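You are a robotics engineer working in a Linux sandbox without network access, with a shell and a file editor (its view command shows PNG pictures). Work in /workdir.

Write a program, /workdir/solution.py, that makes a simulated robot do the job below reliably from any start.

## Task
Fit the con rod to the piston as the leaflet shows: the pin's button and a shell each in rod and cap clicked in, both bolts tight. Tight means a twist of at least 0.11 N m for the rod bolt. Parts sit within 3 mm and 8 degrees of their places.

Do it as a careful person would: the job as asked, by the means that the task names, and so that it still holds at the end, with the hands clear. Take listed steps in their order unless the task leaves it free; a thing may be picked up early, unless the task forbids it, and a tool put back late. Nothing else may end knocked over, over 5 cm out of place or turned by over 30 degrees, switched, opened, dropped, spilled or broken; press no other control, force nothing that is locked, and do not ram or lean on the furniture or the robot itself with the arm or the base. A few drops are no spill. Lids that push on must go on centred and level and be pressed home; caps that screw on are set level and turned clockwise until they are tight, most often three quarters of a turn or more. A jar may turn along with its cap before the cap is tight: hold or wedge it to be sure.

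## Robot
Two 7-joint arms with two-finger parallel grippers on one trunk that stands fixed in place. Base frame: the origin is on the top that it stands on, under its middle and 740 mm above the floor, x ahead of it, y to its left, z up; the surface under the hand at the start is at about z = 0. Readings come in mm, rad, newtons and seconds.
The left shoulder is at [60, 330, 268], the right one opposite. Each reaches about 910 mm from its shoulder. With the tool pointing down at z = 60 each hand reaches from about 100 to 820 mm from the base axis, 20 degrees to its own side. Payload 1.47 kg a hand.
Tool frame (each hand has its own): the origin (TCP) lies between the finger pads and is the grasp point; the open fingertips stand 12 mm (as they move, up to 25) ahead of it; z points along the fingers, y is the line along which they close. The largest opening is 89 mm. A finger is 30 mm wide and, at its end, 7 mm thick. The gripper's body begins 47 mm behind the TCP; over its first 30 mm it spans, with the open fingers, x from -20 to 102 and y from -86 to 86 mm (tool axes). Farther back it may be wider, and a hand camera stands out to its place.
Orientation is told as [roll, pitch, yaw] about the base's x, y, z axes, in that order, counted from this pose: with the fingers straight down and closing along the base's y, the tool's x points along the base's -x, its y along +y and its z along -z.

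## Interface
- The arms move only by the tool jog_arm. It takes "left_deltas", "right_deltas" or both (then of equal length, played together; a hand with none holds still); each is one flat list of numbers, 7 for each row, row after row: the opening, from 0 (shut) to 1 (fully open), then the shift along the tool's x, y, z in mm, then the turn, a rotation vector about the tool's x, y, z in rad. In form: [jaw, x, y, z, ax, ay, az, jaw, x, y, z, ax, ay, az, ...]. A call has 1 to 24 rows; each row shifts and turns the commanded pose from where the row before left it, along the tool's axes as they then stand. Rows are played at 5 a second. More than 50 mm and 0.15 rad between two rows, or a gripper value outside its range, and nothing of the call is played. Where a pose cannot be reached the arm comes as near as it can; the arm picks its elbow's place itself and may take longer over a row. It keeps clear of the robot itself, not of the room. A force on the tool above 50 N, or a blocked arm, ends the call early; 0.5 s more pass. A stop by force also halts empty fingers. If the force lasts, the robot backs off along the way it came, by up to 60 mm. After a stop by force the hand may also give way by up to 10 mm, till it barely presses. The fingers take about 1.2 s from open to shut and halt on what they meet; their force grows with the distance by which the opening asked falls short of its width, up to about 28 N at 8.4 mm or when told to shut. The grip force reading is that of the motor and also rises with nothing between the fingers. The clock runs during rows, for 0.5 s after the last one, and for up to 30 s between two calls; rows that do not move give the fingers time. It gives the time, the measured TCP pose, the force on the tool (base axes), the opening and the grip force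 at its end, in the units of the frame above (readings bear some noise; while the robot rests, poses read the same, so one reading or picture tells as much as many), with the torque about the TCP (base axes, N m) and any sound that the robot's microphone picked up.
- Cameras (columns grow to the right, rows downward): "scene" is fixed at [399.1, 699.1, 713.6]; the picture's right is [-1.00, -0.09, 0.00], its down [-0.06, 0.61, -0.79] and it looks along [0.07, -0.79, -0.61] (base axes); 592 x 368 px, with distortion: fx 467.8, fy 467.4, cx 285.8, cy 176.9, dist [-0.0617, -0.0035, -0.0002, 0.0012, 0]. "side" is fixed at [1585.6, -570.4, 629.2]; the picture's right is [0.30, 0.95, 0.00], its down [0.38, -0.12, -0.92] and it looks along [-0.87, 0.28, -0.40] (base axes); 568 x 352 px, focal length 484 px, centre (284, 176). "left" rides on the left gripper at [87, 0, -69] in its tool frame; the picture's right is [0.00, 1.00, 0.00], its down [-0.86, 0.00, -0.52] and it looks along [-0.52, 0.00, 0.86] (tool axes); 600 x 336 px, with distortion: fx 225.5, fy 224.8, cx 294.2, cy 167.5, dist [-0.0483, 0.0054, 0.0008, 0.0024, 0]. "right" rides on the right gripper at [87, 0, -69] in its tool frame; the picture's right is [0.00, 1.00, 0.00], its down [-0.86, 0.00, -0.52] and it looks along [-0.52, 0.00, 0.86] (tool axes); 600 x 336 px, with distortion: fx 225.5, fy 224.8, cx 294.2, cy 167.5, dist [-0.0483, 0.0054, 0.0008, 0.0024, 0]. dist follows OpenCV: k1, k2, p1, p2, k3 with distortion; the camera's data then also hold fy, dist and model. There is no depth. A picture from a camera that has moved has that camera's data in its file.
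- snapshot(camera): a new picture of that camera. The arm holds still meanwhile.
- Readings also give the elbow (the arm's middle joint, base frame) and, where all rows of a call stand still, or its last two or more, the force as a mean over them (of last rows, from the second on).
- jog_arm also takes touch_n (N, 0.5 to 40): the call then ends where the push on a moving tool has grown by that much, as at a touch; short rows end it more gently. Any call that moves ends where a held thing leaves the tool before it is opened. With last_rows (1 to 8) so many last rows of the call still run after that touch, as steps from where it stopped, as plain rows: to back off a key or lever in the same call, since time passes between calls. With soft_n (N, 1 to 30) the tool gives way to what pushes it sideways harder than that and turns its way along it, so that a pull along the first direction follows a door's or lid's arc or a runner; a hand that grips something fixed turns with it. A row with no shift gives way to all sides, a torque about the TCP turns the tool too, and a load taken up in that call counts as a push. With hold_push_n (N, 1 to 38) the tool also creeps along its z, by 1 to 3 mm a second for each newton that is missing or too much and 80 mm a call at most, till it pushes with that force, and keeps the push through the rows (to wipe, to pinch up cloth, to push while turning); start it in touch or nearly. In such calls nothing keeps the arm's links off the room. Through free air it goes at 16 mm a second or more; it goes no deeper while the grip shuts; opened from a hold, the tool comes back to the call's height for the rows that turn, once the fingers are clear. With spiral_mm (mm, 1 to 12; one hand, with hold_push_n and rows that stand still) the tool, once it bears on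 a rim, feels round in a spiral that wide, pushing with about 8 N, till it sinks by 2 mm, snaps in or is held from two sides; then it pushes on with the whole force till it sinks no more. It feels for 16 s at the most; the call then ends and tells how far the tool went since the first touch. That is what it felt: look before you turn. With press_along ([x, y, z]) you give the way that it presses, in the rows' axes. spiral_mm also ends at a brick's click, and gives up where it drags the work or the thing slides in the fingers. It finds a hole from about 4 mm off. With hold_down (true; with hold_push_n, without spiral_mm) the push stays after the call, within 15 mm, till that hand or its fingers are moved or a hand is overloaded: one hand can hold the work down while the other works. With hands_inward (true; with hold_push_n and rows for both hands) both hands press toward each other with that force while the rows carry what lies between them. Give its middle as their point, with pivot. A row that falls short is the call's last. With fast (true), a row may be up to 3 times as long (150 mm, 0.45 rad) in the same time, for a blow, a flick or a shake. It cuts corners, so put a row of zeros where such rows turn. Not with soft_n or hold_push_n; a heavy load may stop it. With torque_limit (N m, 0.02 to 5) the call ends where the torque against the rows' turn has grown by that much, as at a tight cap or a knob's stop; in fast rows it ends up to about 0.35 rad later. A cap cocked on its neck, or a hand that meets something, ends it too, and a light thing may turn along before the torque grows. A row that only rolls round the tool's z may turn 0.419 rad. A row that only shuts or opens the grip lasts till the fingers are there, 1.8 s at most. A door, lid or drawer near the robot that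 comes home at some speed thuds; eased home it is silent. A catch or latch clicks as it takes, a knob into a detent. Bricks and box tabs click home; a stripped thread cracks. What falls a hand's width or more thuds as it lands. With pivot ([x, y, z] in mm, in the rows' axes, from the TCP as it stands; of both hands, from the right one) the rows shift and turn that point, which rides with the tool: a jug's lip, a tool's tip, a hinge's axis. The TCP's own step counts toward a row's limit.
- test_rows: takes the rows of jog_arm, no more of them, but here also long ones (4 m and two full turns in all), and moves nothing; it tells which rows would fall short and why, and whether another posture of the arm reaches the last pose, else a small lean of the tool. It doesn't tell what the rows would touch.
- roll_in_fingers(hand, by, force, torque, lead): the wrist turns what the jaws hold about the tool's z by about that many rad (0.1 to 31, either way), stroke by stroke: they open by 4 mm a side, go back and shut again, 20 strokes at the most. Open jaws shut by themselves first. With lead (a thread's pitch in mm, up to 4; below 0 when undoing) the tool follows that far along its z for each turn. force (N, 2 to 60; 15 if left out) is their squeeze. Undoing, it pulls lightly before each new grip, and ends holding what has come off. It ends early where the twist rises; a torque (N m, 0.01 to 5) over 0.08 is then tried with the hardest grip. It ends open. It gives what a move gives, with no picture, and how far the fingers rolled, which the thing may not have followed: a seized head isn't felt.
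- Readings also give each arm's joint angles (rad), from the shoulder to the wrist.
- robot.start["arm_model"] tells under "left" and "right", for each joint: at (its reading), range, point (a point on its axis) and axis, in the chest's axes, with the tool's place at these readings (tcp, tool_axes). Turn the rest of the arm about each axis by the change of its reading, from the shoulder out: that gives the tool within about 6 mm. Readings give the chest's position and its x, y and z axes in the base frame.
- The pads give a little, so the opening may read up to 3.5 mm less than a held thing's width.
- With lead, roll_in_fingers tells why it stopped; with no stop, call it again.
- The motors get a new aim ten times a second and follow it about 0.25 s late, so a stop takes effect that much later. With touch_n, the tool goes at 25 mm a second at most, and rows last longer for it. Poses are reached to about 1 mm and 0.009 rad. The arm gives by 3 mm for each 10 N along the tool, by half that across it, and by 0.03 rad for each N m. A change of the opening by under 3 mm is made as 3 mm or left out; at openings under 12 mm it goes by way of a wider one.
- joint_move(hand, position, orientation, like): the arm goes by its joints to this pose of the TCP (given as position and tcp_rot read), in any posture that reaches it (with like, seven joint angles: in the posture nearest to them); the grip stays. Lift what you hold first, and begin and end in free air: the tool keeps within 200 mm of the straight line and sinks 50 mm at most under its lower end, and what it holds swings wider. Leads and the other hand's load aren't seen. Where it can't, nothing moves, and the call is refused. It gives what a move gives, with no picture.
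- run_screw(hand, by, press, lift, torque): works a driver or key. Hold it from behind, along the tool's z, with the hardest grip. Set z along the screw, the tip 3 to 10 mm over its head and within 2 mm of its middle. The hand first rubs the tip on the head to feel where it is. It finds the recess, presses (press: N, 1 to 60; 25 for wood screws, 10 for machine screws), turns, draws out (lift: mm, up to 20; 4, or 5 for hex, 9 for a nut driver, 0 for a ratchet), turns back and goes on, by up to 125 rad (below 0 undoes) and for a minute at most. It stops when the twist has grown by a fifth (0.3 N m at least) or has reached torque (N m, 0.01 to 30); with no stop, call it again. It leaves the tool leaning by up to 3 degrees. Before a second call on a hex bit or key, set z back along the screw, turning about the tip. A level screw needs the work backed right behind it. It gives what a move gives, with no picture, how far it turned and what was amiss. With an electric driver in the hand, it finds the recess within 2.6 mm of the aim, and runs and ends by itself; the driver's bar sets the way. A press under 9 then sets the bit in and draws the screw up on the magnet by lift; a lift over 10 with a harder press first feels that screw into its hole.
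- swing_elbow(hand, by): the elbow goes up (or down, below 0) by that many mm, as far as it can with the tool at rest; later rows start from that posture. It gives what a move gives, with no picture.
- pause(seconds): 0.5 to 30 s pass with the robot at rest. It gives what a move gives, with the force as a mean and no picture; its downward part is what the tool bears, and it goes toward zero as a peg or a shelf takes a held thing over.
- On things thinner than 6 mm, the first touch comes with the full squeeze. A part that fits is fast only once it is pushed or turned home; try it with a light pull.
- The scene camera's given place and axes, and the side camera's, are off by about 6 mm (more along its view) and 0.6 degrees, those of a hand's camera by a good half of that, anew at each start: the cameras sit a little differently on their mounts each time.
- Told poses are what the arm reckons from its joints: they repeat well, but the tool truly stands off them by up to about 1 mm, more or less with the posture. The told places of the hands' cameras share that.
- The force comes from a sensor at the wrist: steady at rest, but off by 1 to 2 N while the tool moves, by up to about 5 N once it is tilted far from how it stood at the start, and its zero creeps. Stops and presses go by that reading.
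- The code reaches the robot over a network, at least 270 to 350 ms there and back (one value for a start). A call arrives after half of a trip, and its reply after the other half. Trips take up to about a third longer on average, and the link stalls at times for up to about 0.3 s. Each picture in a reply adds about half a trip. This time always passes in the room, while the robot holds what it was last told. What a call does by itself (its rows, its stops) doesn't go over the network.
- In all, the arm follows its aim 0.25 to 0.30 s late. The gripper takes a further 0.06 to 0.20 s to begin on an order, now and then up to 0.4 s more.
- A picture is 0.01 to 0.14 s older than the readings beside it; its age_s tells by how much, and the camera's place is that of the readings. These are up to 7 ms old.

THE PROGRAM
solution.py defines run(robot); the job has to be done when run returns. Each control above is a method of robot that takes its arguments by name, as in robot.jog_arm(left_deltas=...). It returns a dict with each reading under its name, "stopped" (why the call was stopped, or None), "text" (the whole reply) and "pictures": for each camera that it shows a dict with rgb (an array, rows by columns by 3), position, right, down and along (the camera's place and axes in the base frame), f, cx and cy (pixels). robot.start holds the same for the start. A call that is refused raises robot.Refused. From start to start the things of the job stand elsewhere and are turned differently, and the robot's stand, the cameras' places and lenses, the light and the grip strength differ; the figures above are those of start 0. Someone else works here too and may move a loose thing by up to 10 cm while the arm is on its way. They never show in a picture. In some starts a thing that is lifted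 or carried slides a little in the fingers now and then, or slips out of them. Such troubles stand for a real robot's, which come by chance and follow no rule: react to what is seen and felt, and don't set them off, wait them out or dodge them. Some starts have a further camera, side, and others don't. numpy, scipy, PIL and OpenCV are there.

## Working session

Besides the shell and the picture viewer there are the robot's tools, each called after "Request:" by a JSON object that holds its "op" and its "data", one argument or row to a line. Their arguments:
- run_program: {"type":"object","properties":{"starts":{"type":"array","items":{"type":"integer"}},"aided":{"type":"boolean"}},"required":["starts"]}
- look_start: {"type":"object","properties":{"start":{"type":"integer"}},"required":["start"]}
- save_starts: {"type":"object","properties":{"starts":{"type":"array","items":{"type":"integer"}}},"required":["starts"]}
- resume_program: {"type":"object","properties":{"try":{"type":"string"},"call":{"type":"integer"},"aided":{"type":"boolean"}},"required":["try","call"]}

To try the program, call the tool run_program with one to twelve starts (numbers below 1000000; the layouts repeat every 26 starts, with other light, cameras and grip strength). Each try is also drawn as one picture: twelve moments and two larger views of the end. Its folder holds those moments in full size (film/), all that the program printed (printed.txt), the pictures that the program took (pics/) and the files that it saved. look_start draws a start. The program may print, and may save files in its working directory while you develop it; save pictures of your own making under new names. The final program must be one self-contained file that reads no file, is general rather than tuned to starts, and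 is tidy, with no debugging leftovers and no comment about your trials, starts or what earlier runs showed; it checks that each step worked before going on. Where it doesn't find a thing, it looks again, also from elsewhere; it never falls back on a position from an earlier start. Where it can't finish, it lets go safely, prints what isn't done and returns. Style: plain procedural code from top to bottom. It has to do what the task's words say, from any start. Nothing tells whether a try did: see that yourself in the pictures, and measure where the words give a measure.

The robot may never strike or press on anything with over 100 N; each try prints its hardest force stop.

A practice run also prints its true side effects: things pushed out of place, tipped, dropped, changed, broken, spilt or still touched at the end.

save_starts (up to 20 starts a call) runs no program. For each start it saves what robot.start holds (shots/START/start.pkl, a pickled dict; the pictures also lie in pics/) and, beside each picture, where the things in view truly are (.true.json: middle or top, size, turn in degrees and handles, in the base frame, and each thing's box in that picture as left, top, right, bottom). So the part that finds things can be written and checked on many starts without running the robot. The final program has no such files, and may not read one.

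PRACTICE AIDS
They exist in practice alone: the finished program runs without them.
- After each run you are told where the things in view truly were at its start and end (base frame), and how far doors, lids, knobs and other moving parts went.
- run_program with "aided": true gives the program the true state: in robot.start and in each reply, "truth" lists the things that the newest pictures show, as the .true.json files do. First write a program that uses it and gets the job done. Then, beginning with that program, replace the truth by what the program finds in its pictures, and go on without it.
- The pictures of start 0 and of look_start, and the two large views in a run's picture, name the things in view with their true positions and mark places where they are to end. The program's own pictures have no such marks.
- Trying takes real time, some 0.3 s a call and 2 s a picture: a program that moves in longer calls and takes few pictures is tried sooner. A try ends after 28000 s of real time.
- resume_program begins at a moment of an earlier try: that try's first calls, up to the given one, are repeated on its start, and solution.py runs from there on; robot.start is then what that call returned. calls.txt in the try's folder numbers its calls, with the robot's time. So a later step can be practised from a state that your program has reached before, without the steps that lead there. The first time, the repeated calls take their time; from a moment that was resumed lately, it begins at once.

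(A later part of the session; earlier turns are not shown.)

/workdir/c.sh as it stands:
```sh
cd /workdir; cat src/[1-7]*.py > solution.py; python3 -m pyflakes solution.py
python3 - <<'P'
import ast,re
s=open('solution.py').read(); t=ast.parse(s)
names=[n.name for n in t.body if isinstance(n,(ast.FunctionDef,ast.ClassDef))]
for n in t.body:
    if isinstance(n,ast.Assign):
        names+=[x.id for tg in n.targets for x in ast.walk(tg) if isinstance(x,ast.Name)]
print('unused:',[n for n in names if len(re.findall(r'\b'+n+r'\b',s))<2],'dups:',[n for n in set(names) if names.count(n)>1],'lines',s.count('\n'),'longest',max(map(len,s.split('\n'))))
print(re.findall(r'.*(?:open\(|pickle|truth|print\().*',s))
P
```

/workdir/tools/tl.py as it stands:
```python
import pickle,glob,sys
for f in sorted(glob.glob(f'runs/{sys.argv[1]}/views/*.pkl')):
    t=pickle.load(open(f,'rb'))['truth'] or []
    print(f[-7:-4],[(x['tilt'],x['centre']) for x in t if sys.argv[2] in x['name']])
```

```bash
cd /workdir; grep -n "=====\|!!!" runs/071_start333/log.txt | tail -8; awk '/===== 11/,0' runs/071_start333/log.txt | cut -c1-170 | head -60; python3 tools/tl.py 071_start333 bolt | tail -32 | cut -c1-120
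```

```text
420:===== 7 the shell in the rod call 336 597s
479:===== 8 the shell in the cap call 383 649s
540:===== 9 the cap on the rod call 434 707s
648:===== 10 the first bolt call 527 797s
696:===== 11 the second bolt call 563 837s
734:!!! the second bolt: the bolt has left the fingers; trying again
1064:!!! Stopped: the bolt is nowhere to be seen. Not done: the second bolt tightening the first bolt tightening the second bolt
1069:===== end 1132s
===== 11 the second bolt call 563 837s
564 joint l [418.0 283.9 380.0] f [-0.4 -0.3 0.0] g 0.0  dq 0.01
565 joint l [507.6 117.3 379.6] f [0.0 -0.8 -0.3] g 0.0  dq 0.02
566 joint l [377.1 -48.9 256.9] f [0.9 -0.9 -0.6] g 0.0  dq 0.11
567 joint l [161.7 36.3 131.6] f [0.8 -0.2 0.1] g 0.0  dq 0.05
568 joint l [41.1 112.5 181.8] f [0.8 -0.6 0.1] g 0.0  dq 0.07
569 joint l [35.9 213.6 140.1] f [-0.3 0.3 1.1] g 0.0  dq 0.06
570 jog_a l l: 2 [35.4 213.0 140.1] f [-0.2 0.1 0.7] g 32.1  
571 snapshot left
  # review [bol0 66] 
  # identify bolt 0 0.66 [ 16. 235.  6.] [ 0. -0. -0.] TRUE [-0.2 -0.9 0. ] tilt 85/85 [0.8 0.8] 
572 jog_a l l: 4 [37.8 212.9 79.8] f [-0.2 0.0 0.6] g 32.1  
573 snapshot left
  # identify bolt 0 0.66 [ 16. 235.  6.] [ 0.  0.2 -0. ] TRUE [-0.2 -1.  0.1] tilt 85/85 [0.76 0.76] 
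574 jog_a l l: 1 [37.8 212.9 80.1] f [0.0 0.1 0.4] g 32.1  
575 jog_a l l: 13 touc: 5 [38.2 212.8 29.7] f [-0.1 0.0 0.4] g 32.1  
576 jog_a l l: 2 [38.1 212.9 29.9] f [-0.3 0.2 0.7] g 15.9  
577 jog_a l l: 7 [38.0 213.3 98.0] f [-0.3 0.2 -0.1] g 15.9  
578 snapshot left
  # examine bolt [ 0.1 0.  0.1 0.3 -0.4 -0.3] TRUE [-0.1 -0.2 -0.3] tilt 85/85 [0.69] 
  # take bolt left [5] 3.4 19s
  # fetch left 0.9 [-0.34 0.58 -0.74] 27s
579 joint l [51.9 174.9 116.3] f [0.2 -0.3 -0.1] g 15.9  dq 0.07
580 joint l [61.2 140.0 144.0] f [0.8 -0.8 -0.1] g 15.9  dq 0.08
581 joint l [67.0 110.7 178.5] f [1.0 -0.9 -0.1] g 15.9  dq 0.08
582 joint l [70.3 88.3 219.0] f [1.3 -1.3 -0.5] g 14.3  dq 0.08
583 joint l [111.4 59.2 200.1] f [1.4 -1.1 -0.5] g 14.3  dq 0.09
584 joint l [158.1 35.7 179.4] f [1.4 -1.6 -0.7] g 14.3  dq 0.10
585 joint l [209.2 21.3 160.4] f [1.1 -1.3 -0.7] g 14.3  dq 0.11
586 joint l [263.0 13.7 144.2] f [0.9 -1.2 -0.9] g 14.3  dq 0.20
587 joint l [318.4 12.9 134.2] f [0.9 -1.2 -0.7] g 14.3  dq 0.08
588 joint l [372.3 18.1 129.3] f [0.4 -1.0 -0.7] g 14.3  dq 0.01
589 joint l [424.6 27.5 132.0] f [0.3 -1.0 -0.5] g 14.3  dq 0.00
590 joint l [472.4 39.7 142.3] f [0.0 -1.1 -0.6] g 14.3  dq 0.03
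591 joint l [496.0 34.8 170.6] f [0.0 -1.6 -1.2] g 14.3  dq 0.01
592 joint l [515.9 37.7 199.8] f [-0.1 -1.2 -0.7] g 14.3  dq 0.04
593 joint l [541.1 61.9 245.7] f [-0.5 -0.8 -0.4] g 0.0 stopped left hand: the held thing left the tool; the commanded pose is now the measured one dq 0.09
594 pause r seco: 1.0 [190.2 -555.2 438.3] f [-0.8 0.8 0.2] g 31.6  
!!! the second bolt: the bolt has left the fingers; trying again
595 joint l [574.9 178.8 258.2] f [-0.8 -0.3 -0.1] g 0.0  dq 0.04
596 joint l [546.4 227.3 225.6] f [-0.7 0.2 0.2] g 0.0  dq 0.06
597 joint l [517.9 183.4 188.0] f [0.1 -0.3 0.3] g 0.0  dq 0.07
598 joint l [534.7 87.5 195.3] f [0.8 -0.6 0.1] g 0.0  dq 0.07
599 jog_a l l: 2 [534.7 87.6 195.4] f [0.8 -0.7 0.0] g 88.8  
600 snapshot left
  # review [] 
601 joint l [588.4 80.7 180.0] f [0.9 -0.7 0.0] g 88.8  dq 0.05
602 joint l [620.4 87.2 195.2] f [0.9 -1.0 -0.3] g 88.8  dq 0.04
603 snapshot left
  # review [] 
604 joint l [185.4 -127.3 694.2] f [1.6 -1.2 -0.4] g 88.8  dq 0.04
605 joint l [-17.3 394.4 849.3] f [1.8 -1.3 -0.1] g 88.8  dq 0.89
606 joint l [-65.7 284.0 797.7] f [1.3 -0.7 -0.2] g 88.8  dq 0.01
607 joint l [-137.6 223.3 705.5] f [0.8 -0.7 0.4] g 88.8  dq 0.01
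608 joint l [-197.0 213.7 599.3] f [0.6 -0.6 0.1] g 88.8  dq 0.02
609 joint l [-229.2 235.3 506.2] f [0.0 -0.9 0.0] g 88.8  dq 0.03
610 joint l [-253.5 241.6 390.5] f [0.3 -0.7 0.2] g 88.8  dq 0.03
611 joint l [-229.3 234.8 266.3] f [0.0 -0.7 -0.2] g 88.8  dq 0.01
612 snapshot left
  # review [] 
686 [(85, [502.0, 364.0, 10.0]), (0, [209.0, 283.0, 218.0])]
691 [(85, [502.0, 364.0, 10.0]), (0, [209.0, 283.0, 218.0])]
698 [(85, [502.0, 364.0, 10.0]), (0, [209.0, 283.0, 218.0])]
705 [(85, [502.0, 364.0, 10.0]), (0, [209.0, 283.0, 218.0])]
707 [(85, [502.0, 364.0, 10.0]), (0, [209.0, 283.0, 218.0])]
712 [(85, [502.0, 364.0, 10.0]), (0, [209.0, 283.0, 218.0])]
717 [(85, [502.0, 364.0, 10.0]), (0, [209.0, 283.0, 218.0])]
719 [(85, [502.0, 364.0, 10.0]), (0, [209.0, 283.0, 218.0])]
726 [(85, [502.0, 364.0, 10.0]), (0, [209.0, 283.0, 218.0])]
729 [(85, [502.0, 364.0, 10.0]), (0, [209.0, 283.0, 218.0])]
744 [(85, [502.0, 364.0, 10.0]), (0, [209.0, 283.0, 218.0])]
755 [(85, [502.0, 364.0, 10.0]), (0, [209.0, 283.0, 218.0])]
758 [(85, [502.0, 364.0, 10.0]), (0, [209.0, 283.0, 218.0])]
763 [(85, [502.0, 364.0, 10.0]), (0, [209.0, 283.0, 218.0])]
765 [(85, [502.0, 364.0, 10.0]), (0, [209.0, 283.0, 218.0])]
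775 [(85, [502.0, 364.0, 10.0]), (0, [209.0, 283.0, 218.0])]
784 [(85, [502.0, 364.0, 10.0]), (0, [209.0, 283.0, 218.0])]
788 [(85, [502.0, 364.0, 10.0]), (0, [209.0, 283.0, 218.0])]
797 [(85, [502.0, 364.0, 10.0]), (0, [209.0, 283.0, 218.0])]
799 [(85, [502.0, 364.0, 10.0]), (0, [209.0, 283.0, 218.0])]
806 [(85, [502.0, 364.0, 10.0]), (0, [209.0, 283.0, 218.0])]
813 [(85, [502.0, 364.0, 10.0]), (0, [209.0, 283.0, 218.0])]
818 [(85, [502.0, 364.0, 10.0]), (0, [209.0, 283.0, 218.0])]
828 [(85, [502.0, 364.0, 10.0]), (0, [209.0, 283.0, 218.0])]
839 [(85, [502.0, 364.0, 10.0]), (0, [209.0, 283.0, 218.0])]
844 [(85, [502.0, 364.0, 10.0]), (0, [209.0, 283.0, 218.0])]
851 [(85, [502.0, 364.0, 10.0]), (0, [209.0, 283.0, 218.0])]
859 [(85, [502.0, 364.0, 10.0]), (0, [209.0, 283.0, 218.0])]
861 [(85, [502.0, 364.0, 10.0]), (0, [209.0, 283.0, 218.0])]
866 [(85, [502.0, 364.0, 10.0]), (0, [209.0, 283.0, 218.0])]
871 [(85, [502.0, 364.0, 10.0]), (0, [209.0, 283.0, 218.0])]
873 [(85, [502.0, 364.0, 10.0]), (0, [209.0, 283.0, 218.0])]
```

View /workdir/runs/071_start333/film.png

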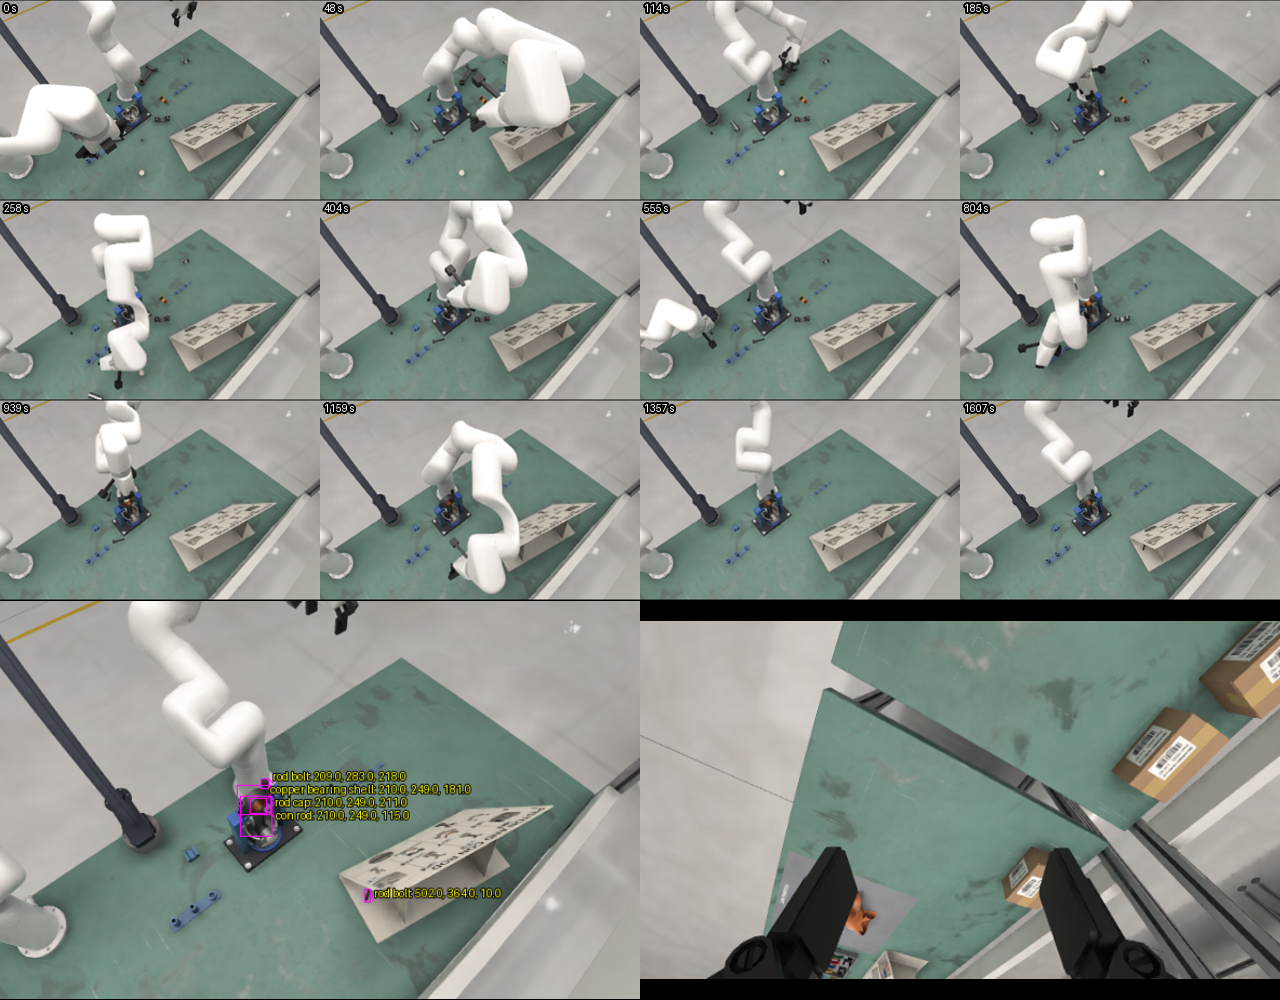

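```bash
cd /workdir && cat src/30_motion.py | cut -c1-200
```

```text
# ----------------------------------------------------------------------------------------------
# Moving the arms
# ----------------------------------------------------------------------------------------------
FULL_GAP = 89.0
RANDOM = np.random.default_rng(0)


class Trouble(Exception):
    """A step did not work and has to be looked at again."""


class Hopeless(Exception):
    """A step cannot be done."""


def pose(hand):
    return frame(reading(hand, "position"), Rotation.from_euler("xyz", reading(hand, "tcp_rot")).as_matrix() @ DOWN)


def force(hand):
    return np.array(reading(hand, "contact_force"))


def call(name, **given):
    S["reply"] = getattr(S["robot"], name)(**given)
    S["heard"] += [line for line in S["reply"]["text"].splitlines() if line.startswith("heard")]
    for hand, held in list(S["held"].items()):
        if reading(hand, "finger_gap") < held["width"] - 7:
            del S["held"][hand]
            S["aim"][hand] = pose(hand)
            lose(held["kind"], apply(pose(hand) @ held["part"], MIDDLE[held["kind"]]))
            rest(1.0)
            raise Trouble(f"the {held['kind']} has left the fingers")
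    return S["reply"]


def lose(kind, place):
    """Notes that a part has to be looked for around a place, lying any way."""
    S["dropped"].add(kind)
    note_place(kind, place)


def note_place(kind, place):
    """Keeps the places at which parts of a kind have been, the latest first."""
    S["places"][kind] = [place] + [old for old in S["places"].get(kind, []) if norm((old - place)[:2]) > 60]


def rest(seconds=0.5):
    call("pause", seconds=seconds)


def commanded(hand):
    """The pose that the hand was last told, or the measured one if a stop has changed that."""
    aim, now = S["aim"][hand], pose(hand)
    off, askew = gap_between(aim, now)
    return frame(aim[:3, 3] if off < 1.0 else now[:3, 3], aim[:3, :3] if askew < 0.011 else now[:3, :3])


def rows_between(hand, A, B, step, twist=0.12):
    distance, angle = gap_between(A, B)
    count = max(1, int(np.ceil(max(distance / step, angle / twist))))
    stations = [blend(A, B, s) for s in np.linspace(0, 1, count + 1)]
    steps = [inv(a) @ b for a, b in zip(stations, stations[1:])]
    return [np.r_[S["jaw"][hand], D[:3, 3], rotvec(D[:3, :3])] for D in steps]


def play(hand, rows, **options):
    """Plays rows and tells why they stopped, or None."""
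    for first in range(0, len(rows), 24):
        stopped = call("jog_arm", **{hand + "_deltas": np.ravel(rows[first:first + 24]).tolist()}, **options)["stopped"]
        if stopped:
            S["aim"][hand] = pose(hand)
            return stopped.split(";")[0]
    return None


def line(hand, *poses, step=20.0, **options):
    """Leads the tool straight through the poses and tells why it stopped, or None."""
    path = [commanded(hand), *poses]
    S["aim"][hand] = poses[-1]
    return play(hand, [row for A, B in zip(path, path[1:]) for row in rows_between(hand, A, B, step)], **options)


def glide(hand, *poses, step=20.0, **options):
    """A straight move through free air, which has to arrive."""
    stopped = line(hand, *poses, step=step, **options)
    if not stopped and gap_between(pose(hand), poses[-1])[0] > 1.5:
        stopped = line(hand, poses[-1], step=step, **options)
    if stopped or gap_between(pose(hand), poses[-1])[0] > 4:
        raise Trouble(f"the {hand} hand did not arrive ({stopped})")


def settle(hand, T, point=(0, 0, 0)):
    """Trims the hand's place until a point that rides on it stands where the pose T puts it."""
    for _ in range(2):
        error = apply(T, point) - apply(pose(hand), point)
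        if not 0.35 < norm(error) < 4:
            return
        play(hand, [np.r_[S["jaw"][hand], error @ T[:3, :3], 0, 0, 0]])


def set_gap(hand, gap):
    """Drives the fingers to an opening and gives the opening that they came to."""
    S["jaw"][hand] = float(np.clip(gap / FULL_GAP, 0, 1))
    play(hand, [np.r_[S["jaw"][hand], np.zeros(6)]] * 2)
    return reading(hand, "finger_gap")


def dense(poses, step, twist):
    found = [poses[0]]
    for A, B in zip(poses, poses[1:]):
        distance, angle = gap_between(A, B)
        count = max(1, int(np.ceil(max(distance / step, angle / twist))))
        found += [blend(A, B, s) for s in np.linspace(0, 1, count + 1)[1:]]
    return found


def travel(q, goal):
    """A measure of the joints' way from postures to a goal."""
    return np.abs(q - goal) @ [1, 1, 1, 1, 0.7, 0.8, 0.3]


def course(hand, poses, start=None, other=None, toward=None):
    """Costs and postures at the first pose from which the arm can lead the tool through all of them, best first.

    Ways with a part in the hand count most: the way here if it has one, or the way on toward a posture.
    From a given start, the arm may use up some of its margins."""
    other = S["parked"][OTHER[hand]] if other is None else other
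    first = q = postures(hand, poses[0], 72) if start is None else start[None]
    cost = np.zeros(len(q))
    for T in dense(poses, 45, 0.25):
        if not len(q):
            break
        q, arrived = follow(hand, q, T)
        room, free = arm_room(hand, q, other), joint_room(q)
        strain = (2 * np.maximum(1 - room / 40, 0) ** 2 + 2 * np.maximum(1 - room / 14, 0) ** 2 + 2 * np.maximum(1 - free / 0.45, 0) ** 2
                  + 3 * np.maximum(1.0 - q[:, 3], 0) + 3 * np.maximum(0.35 - np.abs(np.sin(q[:, 5])), 0)
                  + np.maximum(480 - links(hand, q)[1][3][:, 2], 0) / 120 + np.maximum(np.abs(q[:, [0, 2]]) - 1.6, 0).sum(axis=1))
        good = arrived & (room > 0) & (free > 0.1) if start is None else arrived & (room > -12) & (free > 0.02)
        first, q, cost = first[good], q[good], np.maximum(cost, strain)[good]
    cost += (0.15 if hand in S["held"] else 0.04) * travel(first, joints(hand)) + (0 if toward is None else 0.15 * travel(first, toward))
    cost += max((SHOULDER[hand][1] - poses[0][1, 3]) / SHOULDER[hand][1] - 1, 0)
    order = np.argsort(cost)
    return cost[order], first[order]


def joint_path(hand, goal, leeway, margin):
    """Joint vectors that lead from where the arm stands to the goal with a margin of room round it, or None.

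    The tool rises by no more than the leeway above the higher end, and keeps well over the bench if that is small.
    The elbow stays high, since the robot takes another posture than the one asked if that is low."""
    other, balls = whole_arm(OTHER[hand]), tool_balls(hand)

    def rooms(q):
        Rs, ps = links(hand, q)
        poses = np.tile(np.eye(4), (len(q), 1, 1))
        poses[:, :3, :3], poses[:, :3, 3] = Rs[6], ps[6]
        room, height = tool_room(poses, balls, other=other)
        ease = np.minimum(100 * joint_room(q), (ps[3][:, 2] - 300) / 8)
        return np.c_[arm_room(hand, q, other), ease, allowed_room(poses, balls) + 12], np.minimum(room, height - S["unknown height"]), ps[6]

    ends = np.array([joints(hand), goal])
    arm_ends, tool_ends, places = rooms(ends)
    edge = min(apply(inv(S["F"]), places)[:, 1].min() - 25, -100 - leeway / 2)

    def reach(a, b):
        """The share of the way from a to b that is free."""
        shares = np.linspace(0, 1, int(np.abs(b - a).max() / 0.035) + 2)
        q = a + shares[:, None] * (b - a)
        arm, tool, place = rooms(q)
        away = np.abs(q[:, None] - ends)[..., None]
        least = np.minimum(arm_ends + 100 * away[:, :, :4].max(axis=2), np.maximum(arm_ends, 0) + 15 * away.max(axis=2))
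        bad = np.any(arm < np.minimum(least.min(axis=1) - 1, margin), axis=1)
        bad |= tool < np.minimum((tool_ends - 2 + 0.2 * cdist(place, places)).min(axis=1), 1.6 * margin)
        bad |= (place[:, 2] > places[:, 2].max() + leeway) | (apply(inv(S["F"]), place)[:, 1] < edge)
        return shares[max(bad.argmax() - 3, 0)] if bad.any() else 1.0

    trees = [[[q]] for q in ends]
    for tree in trees:
        for _ in range(4):
            q = tree[-1][-1]
            raised, arrived = follow(hand, q[None], moved(tool_pose(hand, q), 60 * EZ))
            if arrived[0] and joint_room(raised[0]) > 0.03 and reach(q, raised[0]) == 1:
                tree.append(tree[-1] + [raised[0]])
    path = next((a + b[::-1] for a in trees[0] for b in trees[1] if reach(a[-1], b[-1]) == 1), None)
    for attempt in range(500):
        if path:
            break
        aim = ends[0] + RANDOM.uniform() * (ends[1] - ends[0]) + RANDOM.normal(size=7) * (0.5 + attempt / 200)
        aim, grown = np.clip(aim, Q_LOW + 0.25, Q_HIGH - 0.25), {}
        for side in (attempt % 2, 1 - attempt % 2):
            branch = min(trees[side], key=lambda b: norm(b[-1] - aim))
            share = reach(branch[-1], aim)
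            if share == 0:
                break
            aim = branch[-1] + share * (aim - branch[-1])
            grown[side] = branch + [aim]
            trees[side].append(grown[side])
        if len(grown) == 2 and share == 1:
            path = grown[0] + grown[1][-2::-1]
    short = path and [path[0]]
    while path and len(path) > 1:
        path = path[next(i for i in range(len(path) - 1, 0, -1) if i == 1 or reach(path[0], path[i]) == 1):]
        short.append(path[0])
    return lowered(hand, short, reach) if short and hand in S["held"] else short


def lowered(hand, path, reach):
    """A path with its middle brought down to the level of its lower end where that is free, so that a part is carried low."""
    nodes = [path[0]]
    for a, b in zip(path, path[1:]):
        nodes += list(np.linspace(a, b, int(gap_between(tool_pose(hand, a), tool_pose(hand, b))[0] / 170) + 2)[1:])
    level = min(tool_pose(hand, q)[2, 3] for q in (path[0], path[-1]))
    for i in list(range(1, len(nodes) - 1)) * 5:
        T = tool_pose(hand, nodes[i])
        q, arrived = follow(hand, nodes[i][None], moved(T, -40 * EZ))
        if T[2, 3] > level + 25 and arrived[0] and reach(nodes[i - 1], q[0]) == 1 and reach(q[0], nodes[i + 1]) == 1:
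            nodes[i] = q[0]
    return nodes


def euler(T):
    R = T[:3, :3] @ DOWN
    yaw = np.arctan2(R[1, 0], R[0, 0])
    R = rot(-yaw * EZ) @ R
    return [float(a) for a in (np.arctan2(-R[1, 2], R[1, 1]), np.arctan2(-R[2, 0], R[0, 0]), yaw)]


def joint_move(hand, q):
    S["aim"][hand] = T = tool_pose(hand, q)
    return call("joint_move", hand=hand, position=T[:3, 3].tolist(), orientation=euler(T), like=(q * MIRROR[hand]).tolist())["stopped"]


def swing(hand, a, b):
    """One straight stretch in joint space, in pieces that the robot takes as they are. An arm that is stopped backs off.

    A part is carried in short pieces, which go slowly, so that it is not thrown if it slips."""
    gentle = hand not in S["held"] or gap_between(tool_pose(hand, a), tool_pose(hand, b))[0] < 65
    if gentle and np.max(np.abs(b - a) * [1, 1, 1, 1, 1, 1, 0.5]) < 0.7:
        try:
            stopped = joint_move(hand, b)
            if stopped:
                S["bumps"] += "force" in stopped or "blocked" in stopped
                joint_move(hand, a)
                raise (Trouble if S["bumps"] < 3 else Hopeless)(f"the {hand} arm was stopped on its way")
            return norm(np.subtract(*arm_balls(hand, np.array([joints(hand), b]))[0]), axis=1).max() < 50 and np.abs(joints(hand) - b).max() < 0.6
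        except S["robot"].Refused:
            if np.abs(b - a).max() < 0.12:
                return False
    return swing(hand, a, (a + b) / 2) and swing(hand, (a + b) / 2, b)


def back_out(hand):
    """Moves a hand that finds no way on by a short straight step to where it has more room."""
    here, balls, found = pose(hand), tool_balls(hand), []
    for way in (EZ, -here[:3, 2], EX, -EX, EY, -EY):
        poses = dense([here, moved(here, 50 * way)], 10, 0.1)
        room, cost = np.minimum(*tool_room(poses, balls)), course(hand, [here, poses[-1]], joints(hand))[0]
        if len(cost) and room.min() > min(room[0] - 2, 5):
            found.append((cost[0] - min(room[-1], 60) / 20 - way[2], poses[-1]))
    if found:
        line(hand, min(found, key=lambda entry: entry[0])[1], step=5, touch_n=6)


def go(hand, choices):
    """Takes the arm through free air to the first of these postures that it finds a way to."""
    for leeway, margin in ((130, 22), (260, 22), (2000, 22), (2000, 11))[0 if hand in S["held"] else 2:]:
        for goal in choices[:12:3]:
            path = joint_path(hand, goal, leeway, margin)
            if path and all(swing(hand, a, b) for a, b in zip(path, path[1:]) if np.abs(b - a).max() > 0.004):
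                return
    back_out(hand)
    raise Trouble(f"the {hand} arm found no way")


def arm_cover(hand, q):
    """Balls that cover an arm and its open gripper in a posture."""
    centres, R, p = arm_balls(hand, q[None])
    tool = np.array([(0, s * 45, -25, 50) for s in (-1, 1)] + [(0, 0, -110, 65), (90, 0, -83, 28)], float)
    return np.concatenate([np.c_[centres[0], ARM_BALLS[:, 4]], np.c_[tool[:, :3] @ R[0].T + p[0], tool[:, 3]]])


def choose_parking():
    """For each arm a posture in which it keeps out of the other's way."""
    S["parked"] = {hand: arm_cover(hand, joints(hand))[:2] for hand in HANDS}
    S["parking"] = {}
    busy = np.array([S["F"][:2, 3], (300, 0)])
    for hand in HANDS:
        found = []
        for angle in rad(np.arange(-150, 151, 30)):
            T = frame(SHOULDER[hand] + 260 * heading(angle) + 170 * EZ, rot(angle * EZ) @ DOWN)
            if tool_room([T], gripper_balls(FULL_GAP))[0][0] > 30:
                cost, q = course(hand, [T])
                found += [(c + 4 * np.exp(-cdist(arm_cover(hand, p)[5:, :2], busy) / 250).mean(axis=0).sum(), p) for c, p in zip(cost[:8], q)]
        S["parking"][hand] = np.array([p for _, p in sorted(found, key=lambda entry: entry[0])])
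    S["parked"] = {hand: arm_cover(hand, S["parking"][hand][0]) for hand in HANDS}


def park(hand):
    if np.abs(joints(hand) - S["parking"][hand][0]).max() > 0.3:
        go(hand, S["parking"][hand])


def take_up(option):
    """Brings a hand to the first pose of an option, with the other arm out of the way."""
    hand = option["hand"]
    if OTHER[hand] not in S["held"]:
        park(OTHER[hand])
    if "straight" in option:
        glide(hand, *option["straight"], step=8, touch_n=8)
    else:
        go(hand, option["postures"])
    return hand
```

```bash
cd /workdir && cat tools/falls.py | head -30; python3 tools/falls.py 071 2>&1 | tail -12 | cut -c1-200; cat tools/res.py | head -30
```

```text
import glob,re,pickle,numpy as np,sys
np.set_printoptions(precision=0,suppress=True)
rows=[]
for f in sorted(glob.glob('runs/0[3-9][0-9]_*/log.txt')):
    L=open(f).read().split('\n')
    if not any(l.startswith('===== 0 ') for l in L) and 'all' not in sys.argv: continue
    try: F=pickle.load(open(f.replace('log.txt','end.pkl'),'rb'))['S']['F']
    except Exception: continue
    Fi=np.linalg.inv(F); toF=lambda p:Fi[:3,:3]@p+Fi[:3,3]
    for i,l in enumerate(L):
        m=re.search(r'!!!.*the ((?:\w+ shell|lined cap|\w+)) has left the fingers',l)
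        if not m: continue
        k=m.group(1); mv=[x for x in L[:i] if re.match(r'\d+ (joint|jog_a)',x)]
        if 'TEST DROP' in mv[-1]: continue
        hand=mv[-1].split()[2]; mv=[x for x in mv if x.split()[2]==hand]
        pos=lambda x:np.array(re.search(r'\[([-\d. ]+)\] f',x).group(1).split(),float)
        a,b=toF(pos(mv[-2])),toF(pos(mv[-1]))
        nxt=next((x for x in L[i:] if x.startswith('  # identify '+k) or x.startswith('=====')),'')
        mm=re.search(r'\[([-\d. ]+)\]',nxt) if 'identify' in nxt else None
        c=toF(np.array(mm.group(1).split(),float)) if mm else None
        rows.append((k,f[5:17],mv[-1].split()[1],a,b,c))
for k,r,t,a,b,c in sorted(rows,key=lambda r:(r[0],r[4][2])):
    print(f'{k:12s}',r[:3]+r[9:],t[:3],'at',b.round().astype(int).tolist(),'step',(b-a).round().astype(int).tolist(),'-> lost' if c is None else ('went %s %d'%((c-b)[:2].round().astype(int).tolist(),np.linalg.norm((c-b)[:2]))))
print(len(rows))
rod          060319 jog at [-177, -170, 94] step [0, 0, 63] went [0, 4] 4
rod          03321/ joi at [-286, -111, 105] step [-41, 59, 7] went [41, -46] 61
rod          039128 joi at [-136, -103, 125] step [117, -30, 26] went [-13, 39] 40
rod          046175 jog at [0, 70, 160] step [1, -37, 0] -> lost
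rod          0404/l jog at [1, -109, 167] step [1, -4, 2] went [-45, 21] 49
rod          0406/l joi at [-8, 67, 168] step [-8, 37, 10] -> lost
rod          051275 joi at [3, 353, 171] step [-34, 76, -117] went [37, 31] 48
rod          04225/ joi at [-237, -41, 228] step [-20, 108, 113] went [-4, 3] 5
rod          03323/ joi at [-129, 68, 230] step [66, 50, -48] went [-12, -48] 49
rod          049228 joi at [-7, 98, 260] step [56, 15, -1] went [-8, 76] 76
rod          0403/l joi at [-7, -88, 282] step [-100, 93, 139] went [87, -97] 130
71
# res.py RUN: troubles and last step of each try
import glob,sys,re
for f in sorted(glob.glob(f'/workdir/runs/{sys.argv[1]}*/log.txt')):
    L=open(f).read().split('\n'); o=[]
    for l in L:
        if 'leant' in l or 'thud' in l or 'TEST DROP' in l: o.append('@'+l.split()[0]+' '+(re.search(r'(the \w+ \w+ leant[^\]]*|thud|TEST DROP)',l) or [l[-60:]])[0])
    print(f.split('/')[-2],L[-2],o)
```

```bash
cd /workdir && cat src/57_find.py | cut -c1-220
```

```text
# ----------------------------------------------------------------------------------------------
# Finding the loose parts
# ----------------------------------------------------------------------------------------------
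def solid_prisms(solid):
    """An obstacle as prisms, in slices so that it still shows where it reaches behind a camera."""
    T, half, radius = solid
    levels = np.linspace(-half[2], half[2], int(half[2] / 25) + 2)
    return placed(T, [tube(*zs, radius) if radius else cuboid(*zip(-half[:2], half[:2]), zs) for zs in zip(levels, levels[1:])])


def standing(skip=()):
    """Prisms of all that stands on the bench for good, or has been fitted, and can hide a part."""
    found = [p for name in (*ROBOT, "cartons") for solid in S["obstacles"][name] for p in solid_prisms(solid)]
    return found + [p for name, (kind, T) in S["fitted"].items() if name not in skip for p in placed(T, PRISMS[kind])]


def arm_mask(view):
    mask = silhouette(view, view["gripper"])
    depth = apply(inv(view["camera"]), view["arms"][:, :3])[:, 2]
    for ball in view["arms"][depth > view["arms"][:, 3]]:
        across = axes(ball[:3] - view["camera"][:3, 3], EY + 0.3 * EX)[:, :2]
        cv2.fillConvexPoly(mask, np.round(project(view, ball[:3] + circle(ball[3] + 4) @ across.T)).astype(np.int32), 1)
    return mask


def read_bench(view):
    """Adds to a view which pixels show free bench top, and how much each differs from the mat (0 to 1)."""
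    blue, green, bright = colours(view)
    rows, columns = green.shape
    pixels = np.stack(np.meshgrid(np.arange(0, columns, 4), np.arange(0, rows, 4)), axis=2) + 1.5
    spots = apply(inv(S["F"]), sight(view, pixels, 0))[..., :2]
    bench = np.all((spots > BENCH_LOW) & (spots < BENCH_HIGH), axis=2).astype(np.uint8)
    covered = cv2.dilate(arm_mask(view) | silhouette(view, standing()), np.ones((5, 5), np.uint8))
    free = (cv2.resize(bench, None, fx=4, fy=4, interpolation=cv2.INTER_NEAREST)[:rows, :columns] > 0) & (covered == 0)
    mat = free & ~blue & (green > 0.6 * np.median(green[free])) if free.any() else free
    usual = []
    for layer in (green, bright):
        small = [cv2.resize((mat * a).astype(np.float32), None, fx=0.25, fy=0.25, interpolation=cv2.INTER_AREA) for a in (layer, 1)]
        total, share = (cv2.GaussianBlur(a, (0, 0), 3.5) + 0.01 * cv2.GaussianBlur(a, (0, 0), 15) + 1e-5 * a.mean() for a in small)
        usual.append(cv2.resize(total / np.maximum(share, 1e-12), (columns, rows)))
    greyer = np.clip(((usual[0] - green) / np.maximum(usual[0], 0.15) - 0.25) / 0.5, 0, 1)
    lit = np.clip((np.abs(bright - usual[1]) - 0.2) / 0.5, 0, 1)
    view.update(free=free.astype(np.float32), green=green, shade=bright - usual[1], foreign=((1 - (1 - greyer) * (1 - lit)) * free * ~blue).astype(np.float32))
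    return view


def find_leaflet(views):
    """The leaflet's pose, from a pale board that has the green mat before it and beside it, and how well that fits."""
    evidence = []
    for view in map(read_bench, views):
        usual = np.percentile(view["green"][view["free"] > 0], 75) if view["free"].any() else 1.0
        mat = np.clip(view["green"] / usual * 4 - 1.5, 0, 1).astype(np.float32)
        evidence.append((view, [(1 - mat) * view["free"] - 2 * mat, (2 * mat - 1) * view["free"]]))
    marks = [(x, -95 + 0.577 * z, z, 0) for x in (-200, -100, 0, 100, 200) for z in (10, 80, 160, 250)]
    marks += [(x, -108, 0, 1) for x in np.arange(-200, 201, 40)] + [(s * 222, y, 0, 1) for s in SIDES for y in (-100, -80)]
    ahead = np.arctan2(S["F"][1, 0], S["F"][0, 0])
    T, score = best_place(evidence, marks, ahead + rad(np.arange(-50, 51, 2)))
    return fit(views, SHAPES["leaflet"], T, freedoms(T[:3, 3], np.eye(3), (5, 5, 0), (0, 0, 1.2)))[0], score


def surface_points(kind):
    """Points spread over a part's surface, in its own frame."""
    found = []
    for p in PRISMS[kind]:
        grid = np.stack(np.meshgrid(*[np.arange(a + 0.7, b, 1.5) for a, b in zip(p["a"].min(axis=0), p["a"].max(axis=0))]), axis=2).reshape(-1, 2)
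        grid = grid[within(p, grid)]
        levels = np.linspace(p["low"] + 0.5, p["high"] - 0.5, int((p["high"] - p["low"]) / 1.5) + 1)
        found.append(apply(p["T"], np.c_[np.tile(grid, (len(levels), 1)), np.repeat(levels, len(grid))]))
    found = np.concatenate(found)
    return found[RANDOM.permutation(len(found))[:2500]]


POINTS = {kind: surface_points(kind) for kind in RESTS}
SIZE = {kind: norm(POINTS[kind] - MIDDLE[kind], axis=1).max() for kind in RESTS}


def stencil(view, kind, T, scale):
    """A part's outline in a view shrunk by scale, with a band round it, and the pixel of its first corner."""
    pixels = (project(view, apply(T, POINTS[kind])) + 0.5) / scale - 0.5
    corner = np.floor(pixels.min(axis=0)).astype(int) - 4
    cells = np.round(pixels - corner).astype(int)
    inside = np.zeros(cells.max(axis=0)[::-1] + 5, np.uint8)
    inside[cells[:, 1], cells[:, 0]] = 1
    inside = cv2.morphologyEx(inside, cv2.MORPH_CLOSE, np.ones((3, 3), np.uint8))
    return inside.astype(np.float32), (cv2.dilate(inside, np.ones((7, 7), np.uint8)) - inside).astype(np.float32), corner


def cut(image, first, size):
    return sample(image, np.stack(np.meshgrid(np.arange(size[0]), np.arange(size[1])), axis=2) + first)


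def guesses(view, wanted, near=None, radius=0.0):
    """Poses at which parts of the wanted kinds and rests would explain a patch that differs from the mat."""
    labels, _ = ndimage.label(ndimage.binary_closing(view["foreign"] > 0.5, iterations=2))
    found = []
    for number, box in enumerate(ndimage.find_objects(labels), 1):
        pixels = np.argwhere(labels[box] == number)[:, ::-1] + [box[1].start, box[0].start]
        spot = sight(view, pixels.mean(axis=0), 12)
        ray = spot - view["camera"][:3, 3]
        grain = (ray @ view["camera"][:3, 2]) / view["focal"][0]
        if grain > 2.6 or -ray[2] < 0.45 * norm(ray) or (near is not None and norm((spot - near)[:2]) > radius + 40):
            continue
        scale = max(1.0, 1.5 / grain)
        shrunk = [cv2.resize(view[name], None, fx=1 / scale, fy=1 / scale, interpolation=cv2.INTER_AREA) for name in ("foreign", "free")]
        low, high = pixels.min(axis=0) / scale, pixels.max(axis=0) / scale
        for kind, rest in wanted:
            lying, period, rarity = RESTS[kind][rest]
            span = 1.3 * SIZE[kind] / grain / scale + 8
            first = np.minimum(low - span, high - 1.7 * span).astype(int)
            seen, known = (cut(image, first, np.maximum(high + span, low + 1.7 * span) - first) for image in shrunk)
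            tries = []
            for angle in rad(np.arange(0, period or 1, 10 if SIZE[kind] > 28 else 15)):
                T = turn(EZ, angle) @ lying
                T = moved(T, (spot - apply(T, MIDDLE[kind])) * [1, 1, 0])
                inside, band, corner = stencil(view, kind, T, scale)
                if not 0.2 < len(pixels) / scale ** 2 / inside.sum() < (60 if rarity < 1 else 3) or np.any(np.greater(inside.shape, seen.shape)):
                    break
                hit, spill, shown = (cv2.matchTemplate(a, b, cv2.TM_CCORR) for a, b in ((seen, inside), (seen, band), (known, inside)))
                overlap = hit / (0.7 * shown + 0.3 * inside.sum() + spill)
                row, column = np.unravel_index(overlap.argmax(), overlap.shape)
                middle = apply(T, MIDDLE[kind])
                there = sight(view, project(view, middle) + (first + [column, row] - corner) * scale, middle[2])
                tries.append({"overlap": overlap[row, column], "kind": kind, "rest": rest, "T": moved(T, there - middle)})
            found += sorted(tries, key=lambda guess: -guess["overlap"])[:1]
    return [guess for guess in found if guess["overlap"] > 0.3]


def centre(part):
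    return apply(part["T"], MIDDLE[part["kind"]])


def looks(views, part):
    """How well a part covers what differs from the mat, how much of it is seen, and how red and how bright it is."""
    sums = np.zeros(5)
    for view in views:
        if framed(view, project(view, centre(part)), 0):
            scale = max(1.0, 250 / norm(centre(part) - view["camera"][:3, 3]))
            inside, band, corner = stencil(view, part["kind"], part["T"], scale)
            area = (np.stack(np.meshgrid(*[np.arange(n) for n in inside.shape[::-1]]), axis=2) + corner + 0.5) * scale - 0.5
            foreign, free, green, shade = (sample(view[name], area) for name in ("foreign", "free", "green", "shade"))
            hit = foreign * inside
            sums += np.array([hit.sum(), (free * inside).sum(), (foreign * band).sum(), (hit * green).sum(), (hit * shade).sum()]) * scale ** 2
    hit, shown, spill, green, shade = sums
    return hit / (shown + spill + 5), shown, -green / (hit + 1), shade / (hit + 1)


def judge(views, part, may_lean=True):
    """The part fitted to the views that show it, with scores from 0 to 1 for its edges and for all of it; None if too little of it shows."""
    views = [view for view in views if framed(view, project(view, centre(part)), -10)]
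    if looks(views, part)[1] < 25:
        return None
    model = SHAPES[part["kind"]]
    level = fit(views, model, part["T"], freedoms(centre(part), np.eye(3), (2, 2, 0.7), (0, 0, 5)))
    leaning = fit(views, model, level[0], freedoms(centre(part), np.eye(3), (1, 1, 1.5), (5, 5, 3)))
    T, quality = leaning if may_lean and part["kind"] != "dowel" and leaning[1] > level[1] + 0.05 else level
    return {**part, "T": T, "edges": quality, "score": quality * likeness(views, {**part, "T": T})}


def rocked(views, part):
    """A shell on its back may lie level or rolled to either side: the one of these that fits best. Other parts stay as they are."""
    if not part or "shell" not in part["kind"] or part["rest"]:
        return part
    upright = frame(part["T"][:3, 3], axes(EZ, part["T"][:3, 1]))
    ways = [judge(views, {**part, "T": upright @ turn(EY, roll)}, may_lean=False) for roll in rad([0, 11.3, -11.3])]
    return max(filter(None, [part, *ways]), key=lambda way: way["edges"])


def identify(views, part):
    """Like judge, but unless the part fits very well as it is, it is tried in all the ways that it can lie."""
    kind, best = part["kind"], rocked(views, judge(views, part))
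    if not best or best["score"] > 0.45:
        return best
    ahead, target = (best["T"] @ inv(RESTS[kind][part["rest"]][0]))[:3, 0], project(views[-1], apply(best["T"], POINTS[kind])).mean(axis=0)
    for rest, (lying, period, rarity) in enumerate(RESTS[kind]):
        for angle in rad(np.arange(0, period or 1, 15 if SIZE[kind] < 20 else 180)) if rarity <= 1 or kind in S["dropped"] else ():
            T = turn(EZ, angle + np.arctan2(ahead[1], ahead[0])) @ lying
            middle = apply(T, POINTS[kind].mean(axis=0))
            guess = {**part, "rest": rest, "T": moved(T, sight(views[-1], target, middle[2]) - middle)}
            other = judge(views, guess) if likeness(views, guess) > best["score"] else None
            best = rocked(views, other) if other and other["score"] > best["score"] + 0.02 else best
    return best


def floating(part):
    """Whether a pin is meant to lie in its cradle or to lean, with nothing there that could bear it."""
    propped = part["kind"] == "pin" and part["rest"] not in (1, 2)
    return propped and distances(apply(part["T"], POINTS["pin"][:300]), S["obstacles"]["holders"] + S["obstacles"]["posts"]).min() > 6


def likeness(views, part):
    if floating(part):
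        return 0.0
    overlap, shown, red, shade = looks(views, part)
    (usual_red, usual_shade), rarity = TINTS[part["kind"]], RESTS[part["kind"]][part["rest"]][2]
    tint = np.exp(-((red - usual_red) / 0.25) ** 2 - ((shade - usual_shade) / 0.7 / (1 + rarity)) ** 2)
    return overlap * tint * shown / (shown + 25) * (1 - 0.15 * rarity)


def clashing(views, a, b):
    """Whether two parts claim the same patch, on the bench or in all the views that show them."""
    if norm(centre(a) - centre(b)) > SIZE[a["kind"]] + SIZE[b["kind"]] + 40:
        return False
    points = [apply(part["T"], POINTS[part["kind"]][:400]) for part in (a, b)]

    def shared(flats):
        gaps = cdist(*[flat[:, :2] for flat in flats])
        return max(np.mean(gaps.min(axis=0) < 3), np.mean(gaps.min(axis=1) < 3))

    seen = [shared([sight(view, project(view, p), 0) for p in points]) for view in views if framed(view, project(view, centre(a)), 0)]
    return shared(points) > 0.25 or min(seen, default=0) > 0.6


def boxes(kind, T):
    return [block(T @ p["T"], (*p["a"].min(axis=0), p["low"]), (*p["a"].max(axis=0), p["high"])) for p in PRISMS[kind]]


def set_loose(parts):
    kinds = [part["kind"] for part in parts]
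    S["loose"] = [{**part, "name": f"loose {part['kind']} {kinds[:number].count(part['kind'])}"} for number, part in enumerate(parts)]
    S["obstacles"] = {name: solids for name, solids in S["obstacles"].items() if not name.startswith("loose")}
    S["obstacles"].update({part["name"]: boxes(part["kind"], part["T"]) for part in S["loose"]})


def trust(part):
    """A part's score, lessened for each miss at that place."""
    return part["score"] * 0.75 ** sum(kind == part["kind"] and norm(place - centre(part)) < 25 for kind, place in S["misses"])


def review(views, near=None, radius=0.0):
    """Brings the list of loose parts up to date with these views, near a point or all over the bench."""
    views = [read_bench(view) for view in views]
    wanted = [(kind, rest) for kind in set(S["to fit"]) for rest, (_, _, rarity) in enumerate(RESTS[kind]) if rarity < 1 or kind in S["dropped"]]
    fresh = []
    for guess in sorted((g for view in views for g in guesses(view, wanted, near, radius)), key=lambda g: -g["overlap"]):
        if not any((g["kind"], g["rest"]) == (guess["kind"], guess["rest"]) and norm(centre(g) - centre(guess)) < 6 for g in fresh):
            fresh.append(guess)
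    found, kept = [], []
    for part in S["loose"]:
        close = near is not None and norm((centre(part) - near)[:2]) < radius
        found.append(close and judge(views, part) or {**part, "score": min(part["score"], 0.25)})
    for like, guess in sorted(((likeness(views, guess), guess) for guess in fresh), key=lambda entry: -entry[0]):
        if like > 0.22 and not any(part["score"] > 0.7 * like and clashing(views, part, guess) for part in found):
            found += filter(None, [judge(views, guess)])
    for part in sorted(found, key=lambda p: -p["score"] * SIZE[p["kind"]] ** 0.35):
        same = sum(other["kind"] == part["kind"] and trust(other) >= trust(part) for other in kept)
        if part["score"] > 0.1 and same < S["to fit"].count(part["kind"]) and not any(clashing(views, part, other) for other in kept):
            kept.append(part)
    set_loose(kept)
```

```bash
cd /workdir && python3 tools/falls.py 2>&1 | cut -c1-120 | awk '{print}' | head -75
```

```text
bolt         04012/ jog at [130, 102, 71] step [0, 0, 40] went [-15, 26] 29
bolt         039105 jog at [33, -91, 77] step [-1, 1, 49] went [214, -94] 233
bolt         046161 jog at [170, 115, 80] step [0, 0, 48] went [-30, 4] 30
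bolt         046177 jog at [150, 47, 81] step [0, 0, 50] went [-134, -242] 276
bolt         060312 jog at [163, -31, 86] step [-1, -1, 56] went [-192, -88] 211
bolt         039122 jog at [327, -44, 90] step [0, 1, 58] went [17, -64] 66
bolt         046164 joi at [0, -137, 94] step [-59, 51, -6] went [308, 329] 450
bolt         04010/ jog at [29, -117, 94] step [-1, 1, 63] went [-24, 1] 24
bolt         048182 jog at [-14, -108, 99] step [0, 0, 68] went [166, 90] 189
bolt         071331 jog at [143, 201, 99] step [0, 0, 68] went [-72, 113] 134
bolt         03719/ joi at [142, 201, 100] step [0, 1, 0] went [96, -79] 124
bolt         048182 joi at [-122, -127, 111] step [-84, -33, 13] went [-13, -12] 17
bolt         048205 joi at [274, 38, 119] step [-41, 31, 20] went [-29, -108] 111
bolt         071330 joi at [245, -69, 146] step [-28, -6, 16] went [85, -72] 111
bolt         0315/l joi at [214, -29, 176] step [-72, 0, 35] went [15, -10] 17
bolt         051264 joi at [204, 10, 197] step [-113, 13, 97] went [86, -43] 96
bolt         0315/l joi at [213, -95, 206] step [-48, 0, 27] went [86, 45] 97
bolt         071333 joi at [189, 332, 246] step [-24, 25, 46] -> lost
bright shell 0412/l jog at [-272, 7, 88] step [0, 0, 59] went [-28, -15] 31
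bright shell 03713/ jog at [20, -121, 96] step [0, 0, 69] went [38, -7] 38
bright shell 046177 joi at [-405, 26, 100] step [109, 123, 5] went [-16, -19] 25
bright shell 039105 joi at [-147, -90, 111] step [-67, 97, 15] went [-9, -5] 10
bright shell 0412/l joi at [-209, -83, 118] step [89, -75, 22] went [2, 8] 7
button       060317 jog at [133, -28, 42] step [-14, -36, -24] went [-9, 52] 53
button       055311 jog at [141, -25, 65] step [0, 0, 28] went [2, -2] 2
button       055299 joi at [2, -112, 67] step [-80, 45, -41] went [-33, 6] 33
button       04010/ jog at [-15, -78, 84] step [0, 1, 45] went [31, 3] 31
button       060318 joi at [-176, -5, 100] step [26, -106, 4] went [-25, 125] 127
button       039122 joi at [-83, -115, 134] step [42, -91, 25] went [32, 14] 34
copper shell 039122 jog at [276, -140, 68] step [0, 0, 39] went [1, 0] 1
copper shell 0315/l joi at [-40, 9, 316] step [124, -143, 178] went [-41, 139] 144
dowel        046177 jog at [251, 144, 52] step [-1, 0, -88] went [-10, 9] 13
dowel        0317/l jog at [162, -157, 72] step [0, 0, 38] went [10, 252] 252
dowel        046178 joi at [83, -166, 109] step [-107, 38, 7] went [58, 67] 89
dowel        04010/ joi at [19, 196, 126] step [-23, -41, 22] went [14, 21] 25
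dowel        046161 joi at [183, -67, 128] step [-107, -30, 26] went [37, -33] 49
dowel        048186 joi at [-241, 2, 294] step [-124, -191, 189] went [-17, 19] 25
lined cap    048203 jog at [-147, 117, 89] step [0, -1, 47] went [25, -10] 27
lined cap    060312 jog at [-355, -147, 94] step [-1, 0, 50] went [-39, 1] 38
lined cap    048203 jog at [-144, 133, 103] step [0, 0, 62] went [24, -27] 36
lined cap    049228 jog at [-61, -122, 106] step [0, 0, 64] went [-52, 9] 52
lined cap    060318 joi at [-268, 205, 119] step [-10, -5, 10] went [32, -7] 33
lined cap    03719/ joi at [-52, 110, 120] step [12, 6, 14] went [-5, -14] 14
lined cap    048185 joi at [-316, 161, 130] step [8, 7, 12] went [-22, 29] 36
lined cap    071325 joi at [-303, -43, 227] step [-4, -22, 12] went [-42, -158] 163
lined cap    0413/l joi at [212, -16, 228] step [-48, 9, 34] went [68, -8] 68
lined cap    051271 joi at [-209, 28, 245] step [-10, -64, 66] went [-96, 52] 109
pin          04117/ jog at [190, -149, 65] step [0, 1, 24] went [-10, 35] 36
pin          0421/l jog at [179, -119, 65] step [0, 0, 28] went [0, 38] 38
pin          0418/l jog at [141, -136, 67] step [-47, 6, 4] went [9, 49] 49
pin          048186 jog at [73, -131, 69] step [-106, -12, 4] went [-3, 8] 8
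pin          071333 joi at [210, 155, 77] step [-8, 52, -27] went [148, 52] 156
pin          03713/ joi at [81, -139, 120] step [-97, -19, 15] went [-32, -105] 109
pin          03318/ joi at [15, -128, 126] step [-95, 15, -8] -> lost
pin          03319/ joi at [437, 18, 144] step [-10, -37, -38] went [-118, 58] 131
rod          0431/l jog at [-199, -51, 62] step [0, 0, 31] went [2, 0] 2
rod          0435/l jog at [-268, -123, 81] step [0, 0, 50] went [0, -2] 2
rod          03315/ jog at [-149, -88, 83] step [0, 1, 54] went [-2, 1] 1
rod          046177 jog at [-250, -173, 85] step [0, 0, 55] went [7, -2] 6
rod          04325/ jog at [-226, -77, 88] step [0, 0, 58] went [2, 1] 1
rod          060319 jog at [-177, -170, 94] step [0, 0, 63] went [0, 4] 4
rod          03321/ joi at [-286, -111, 105] step [-41, 59, 7] went [41, -46] 61
rod          039128 joi at [-136, -103, 125] step [117, -30, 26] went [-13, 39] 40
rod          046175 jog at [0, 70, 160] step [1, -37, 0] -> lost
rod          0404/l jog at [1, -109, 167] step [1, -4, 2] went [-45, 21] 49
rod          0406/l joi at [-8, 67, 168] step [-8, 37, 10] -> lost
rod          051275 joi at [3, 353, 171] step [-34, 76, -117] went [37, 31] 48
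rod          04225/ joi at [-237, -41, 228] step [-20, 108, 113] went [-4, 3] 5
rod          03323/ joi at [-129, 68, 230] step [66, 50, -48] went [-12, -48] 49
rod          049228 joi at [-7, 98, 260] step [56, 15, -1] went [-8, 76] 76
rod          0403/l joi at [-7, -88, 282] step [-100, 93, 139] went [87, -97] 130
71
```

```bash
cd /workdir && sh c.sh && md5sum solution.py && cp solution.py v/clean_072.py
```

```text
unused: [] dups: [] lines 2432 longest 171
['            print("a view is left out:", trouble)', '            print(f"{name}: {trouble}; trying again")', '                print(f"clearing the {hand} hand: {trouble}")', '        print("The rod is fitted to the piston.")', '        print(f"Stopped: {trouble}. Not done:", ", ".join(step[0] for step in STEPS[done:]))']
17bc1cdec31f7b5c37cbc562eb15cea4  solution.py
python3.13: No module named pyflakes
```

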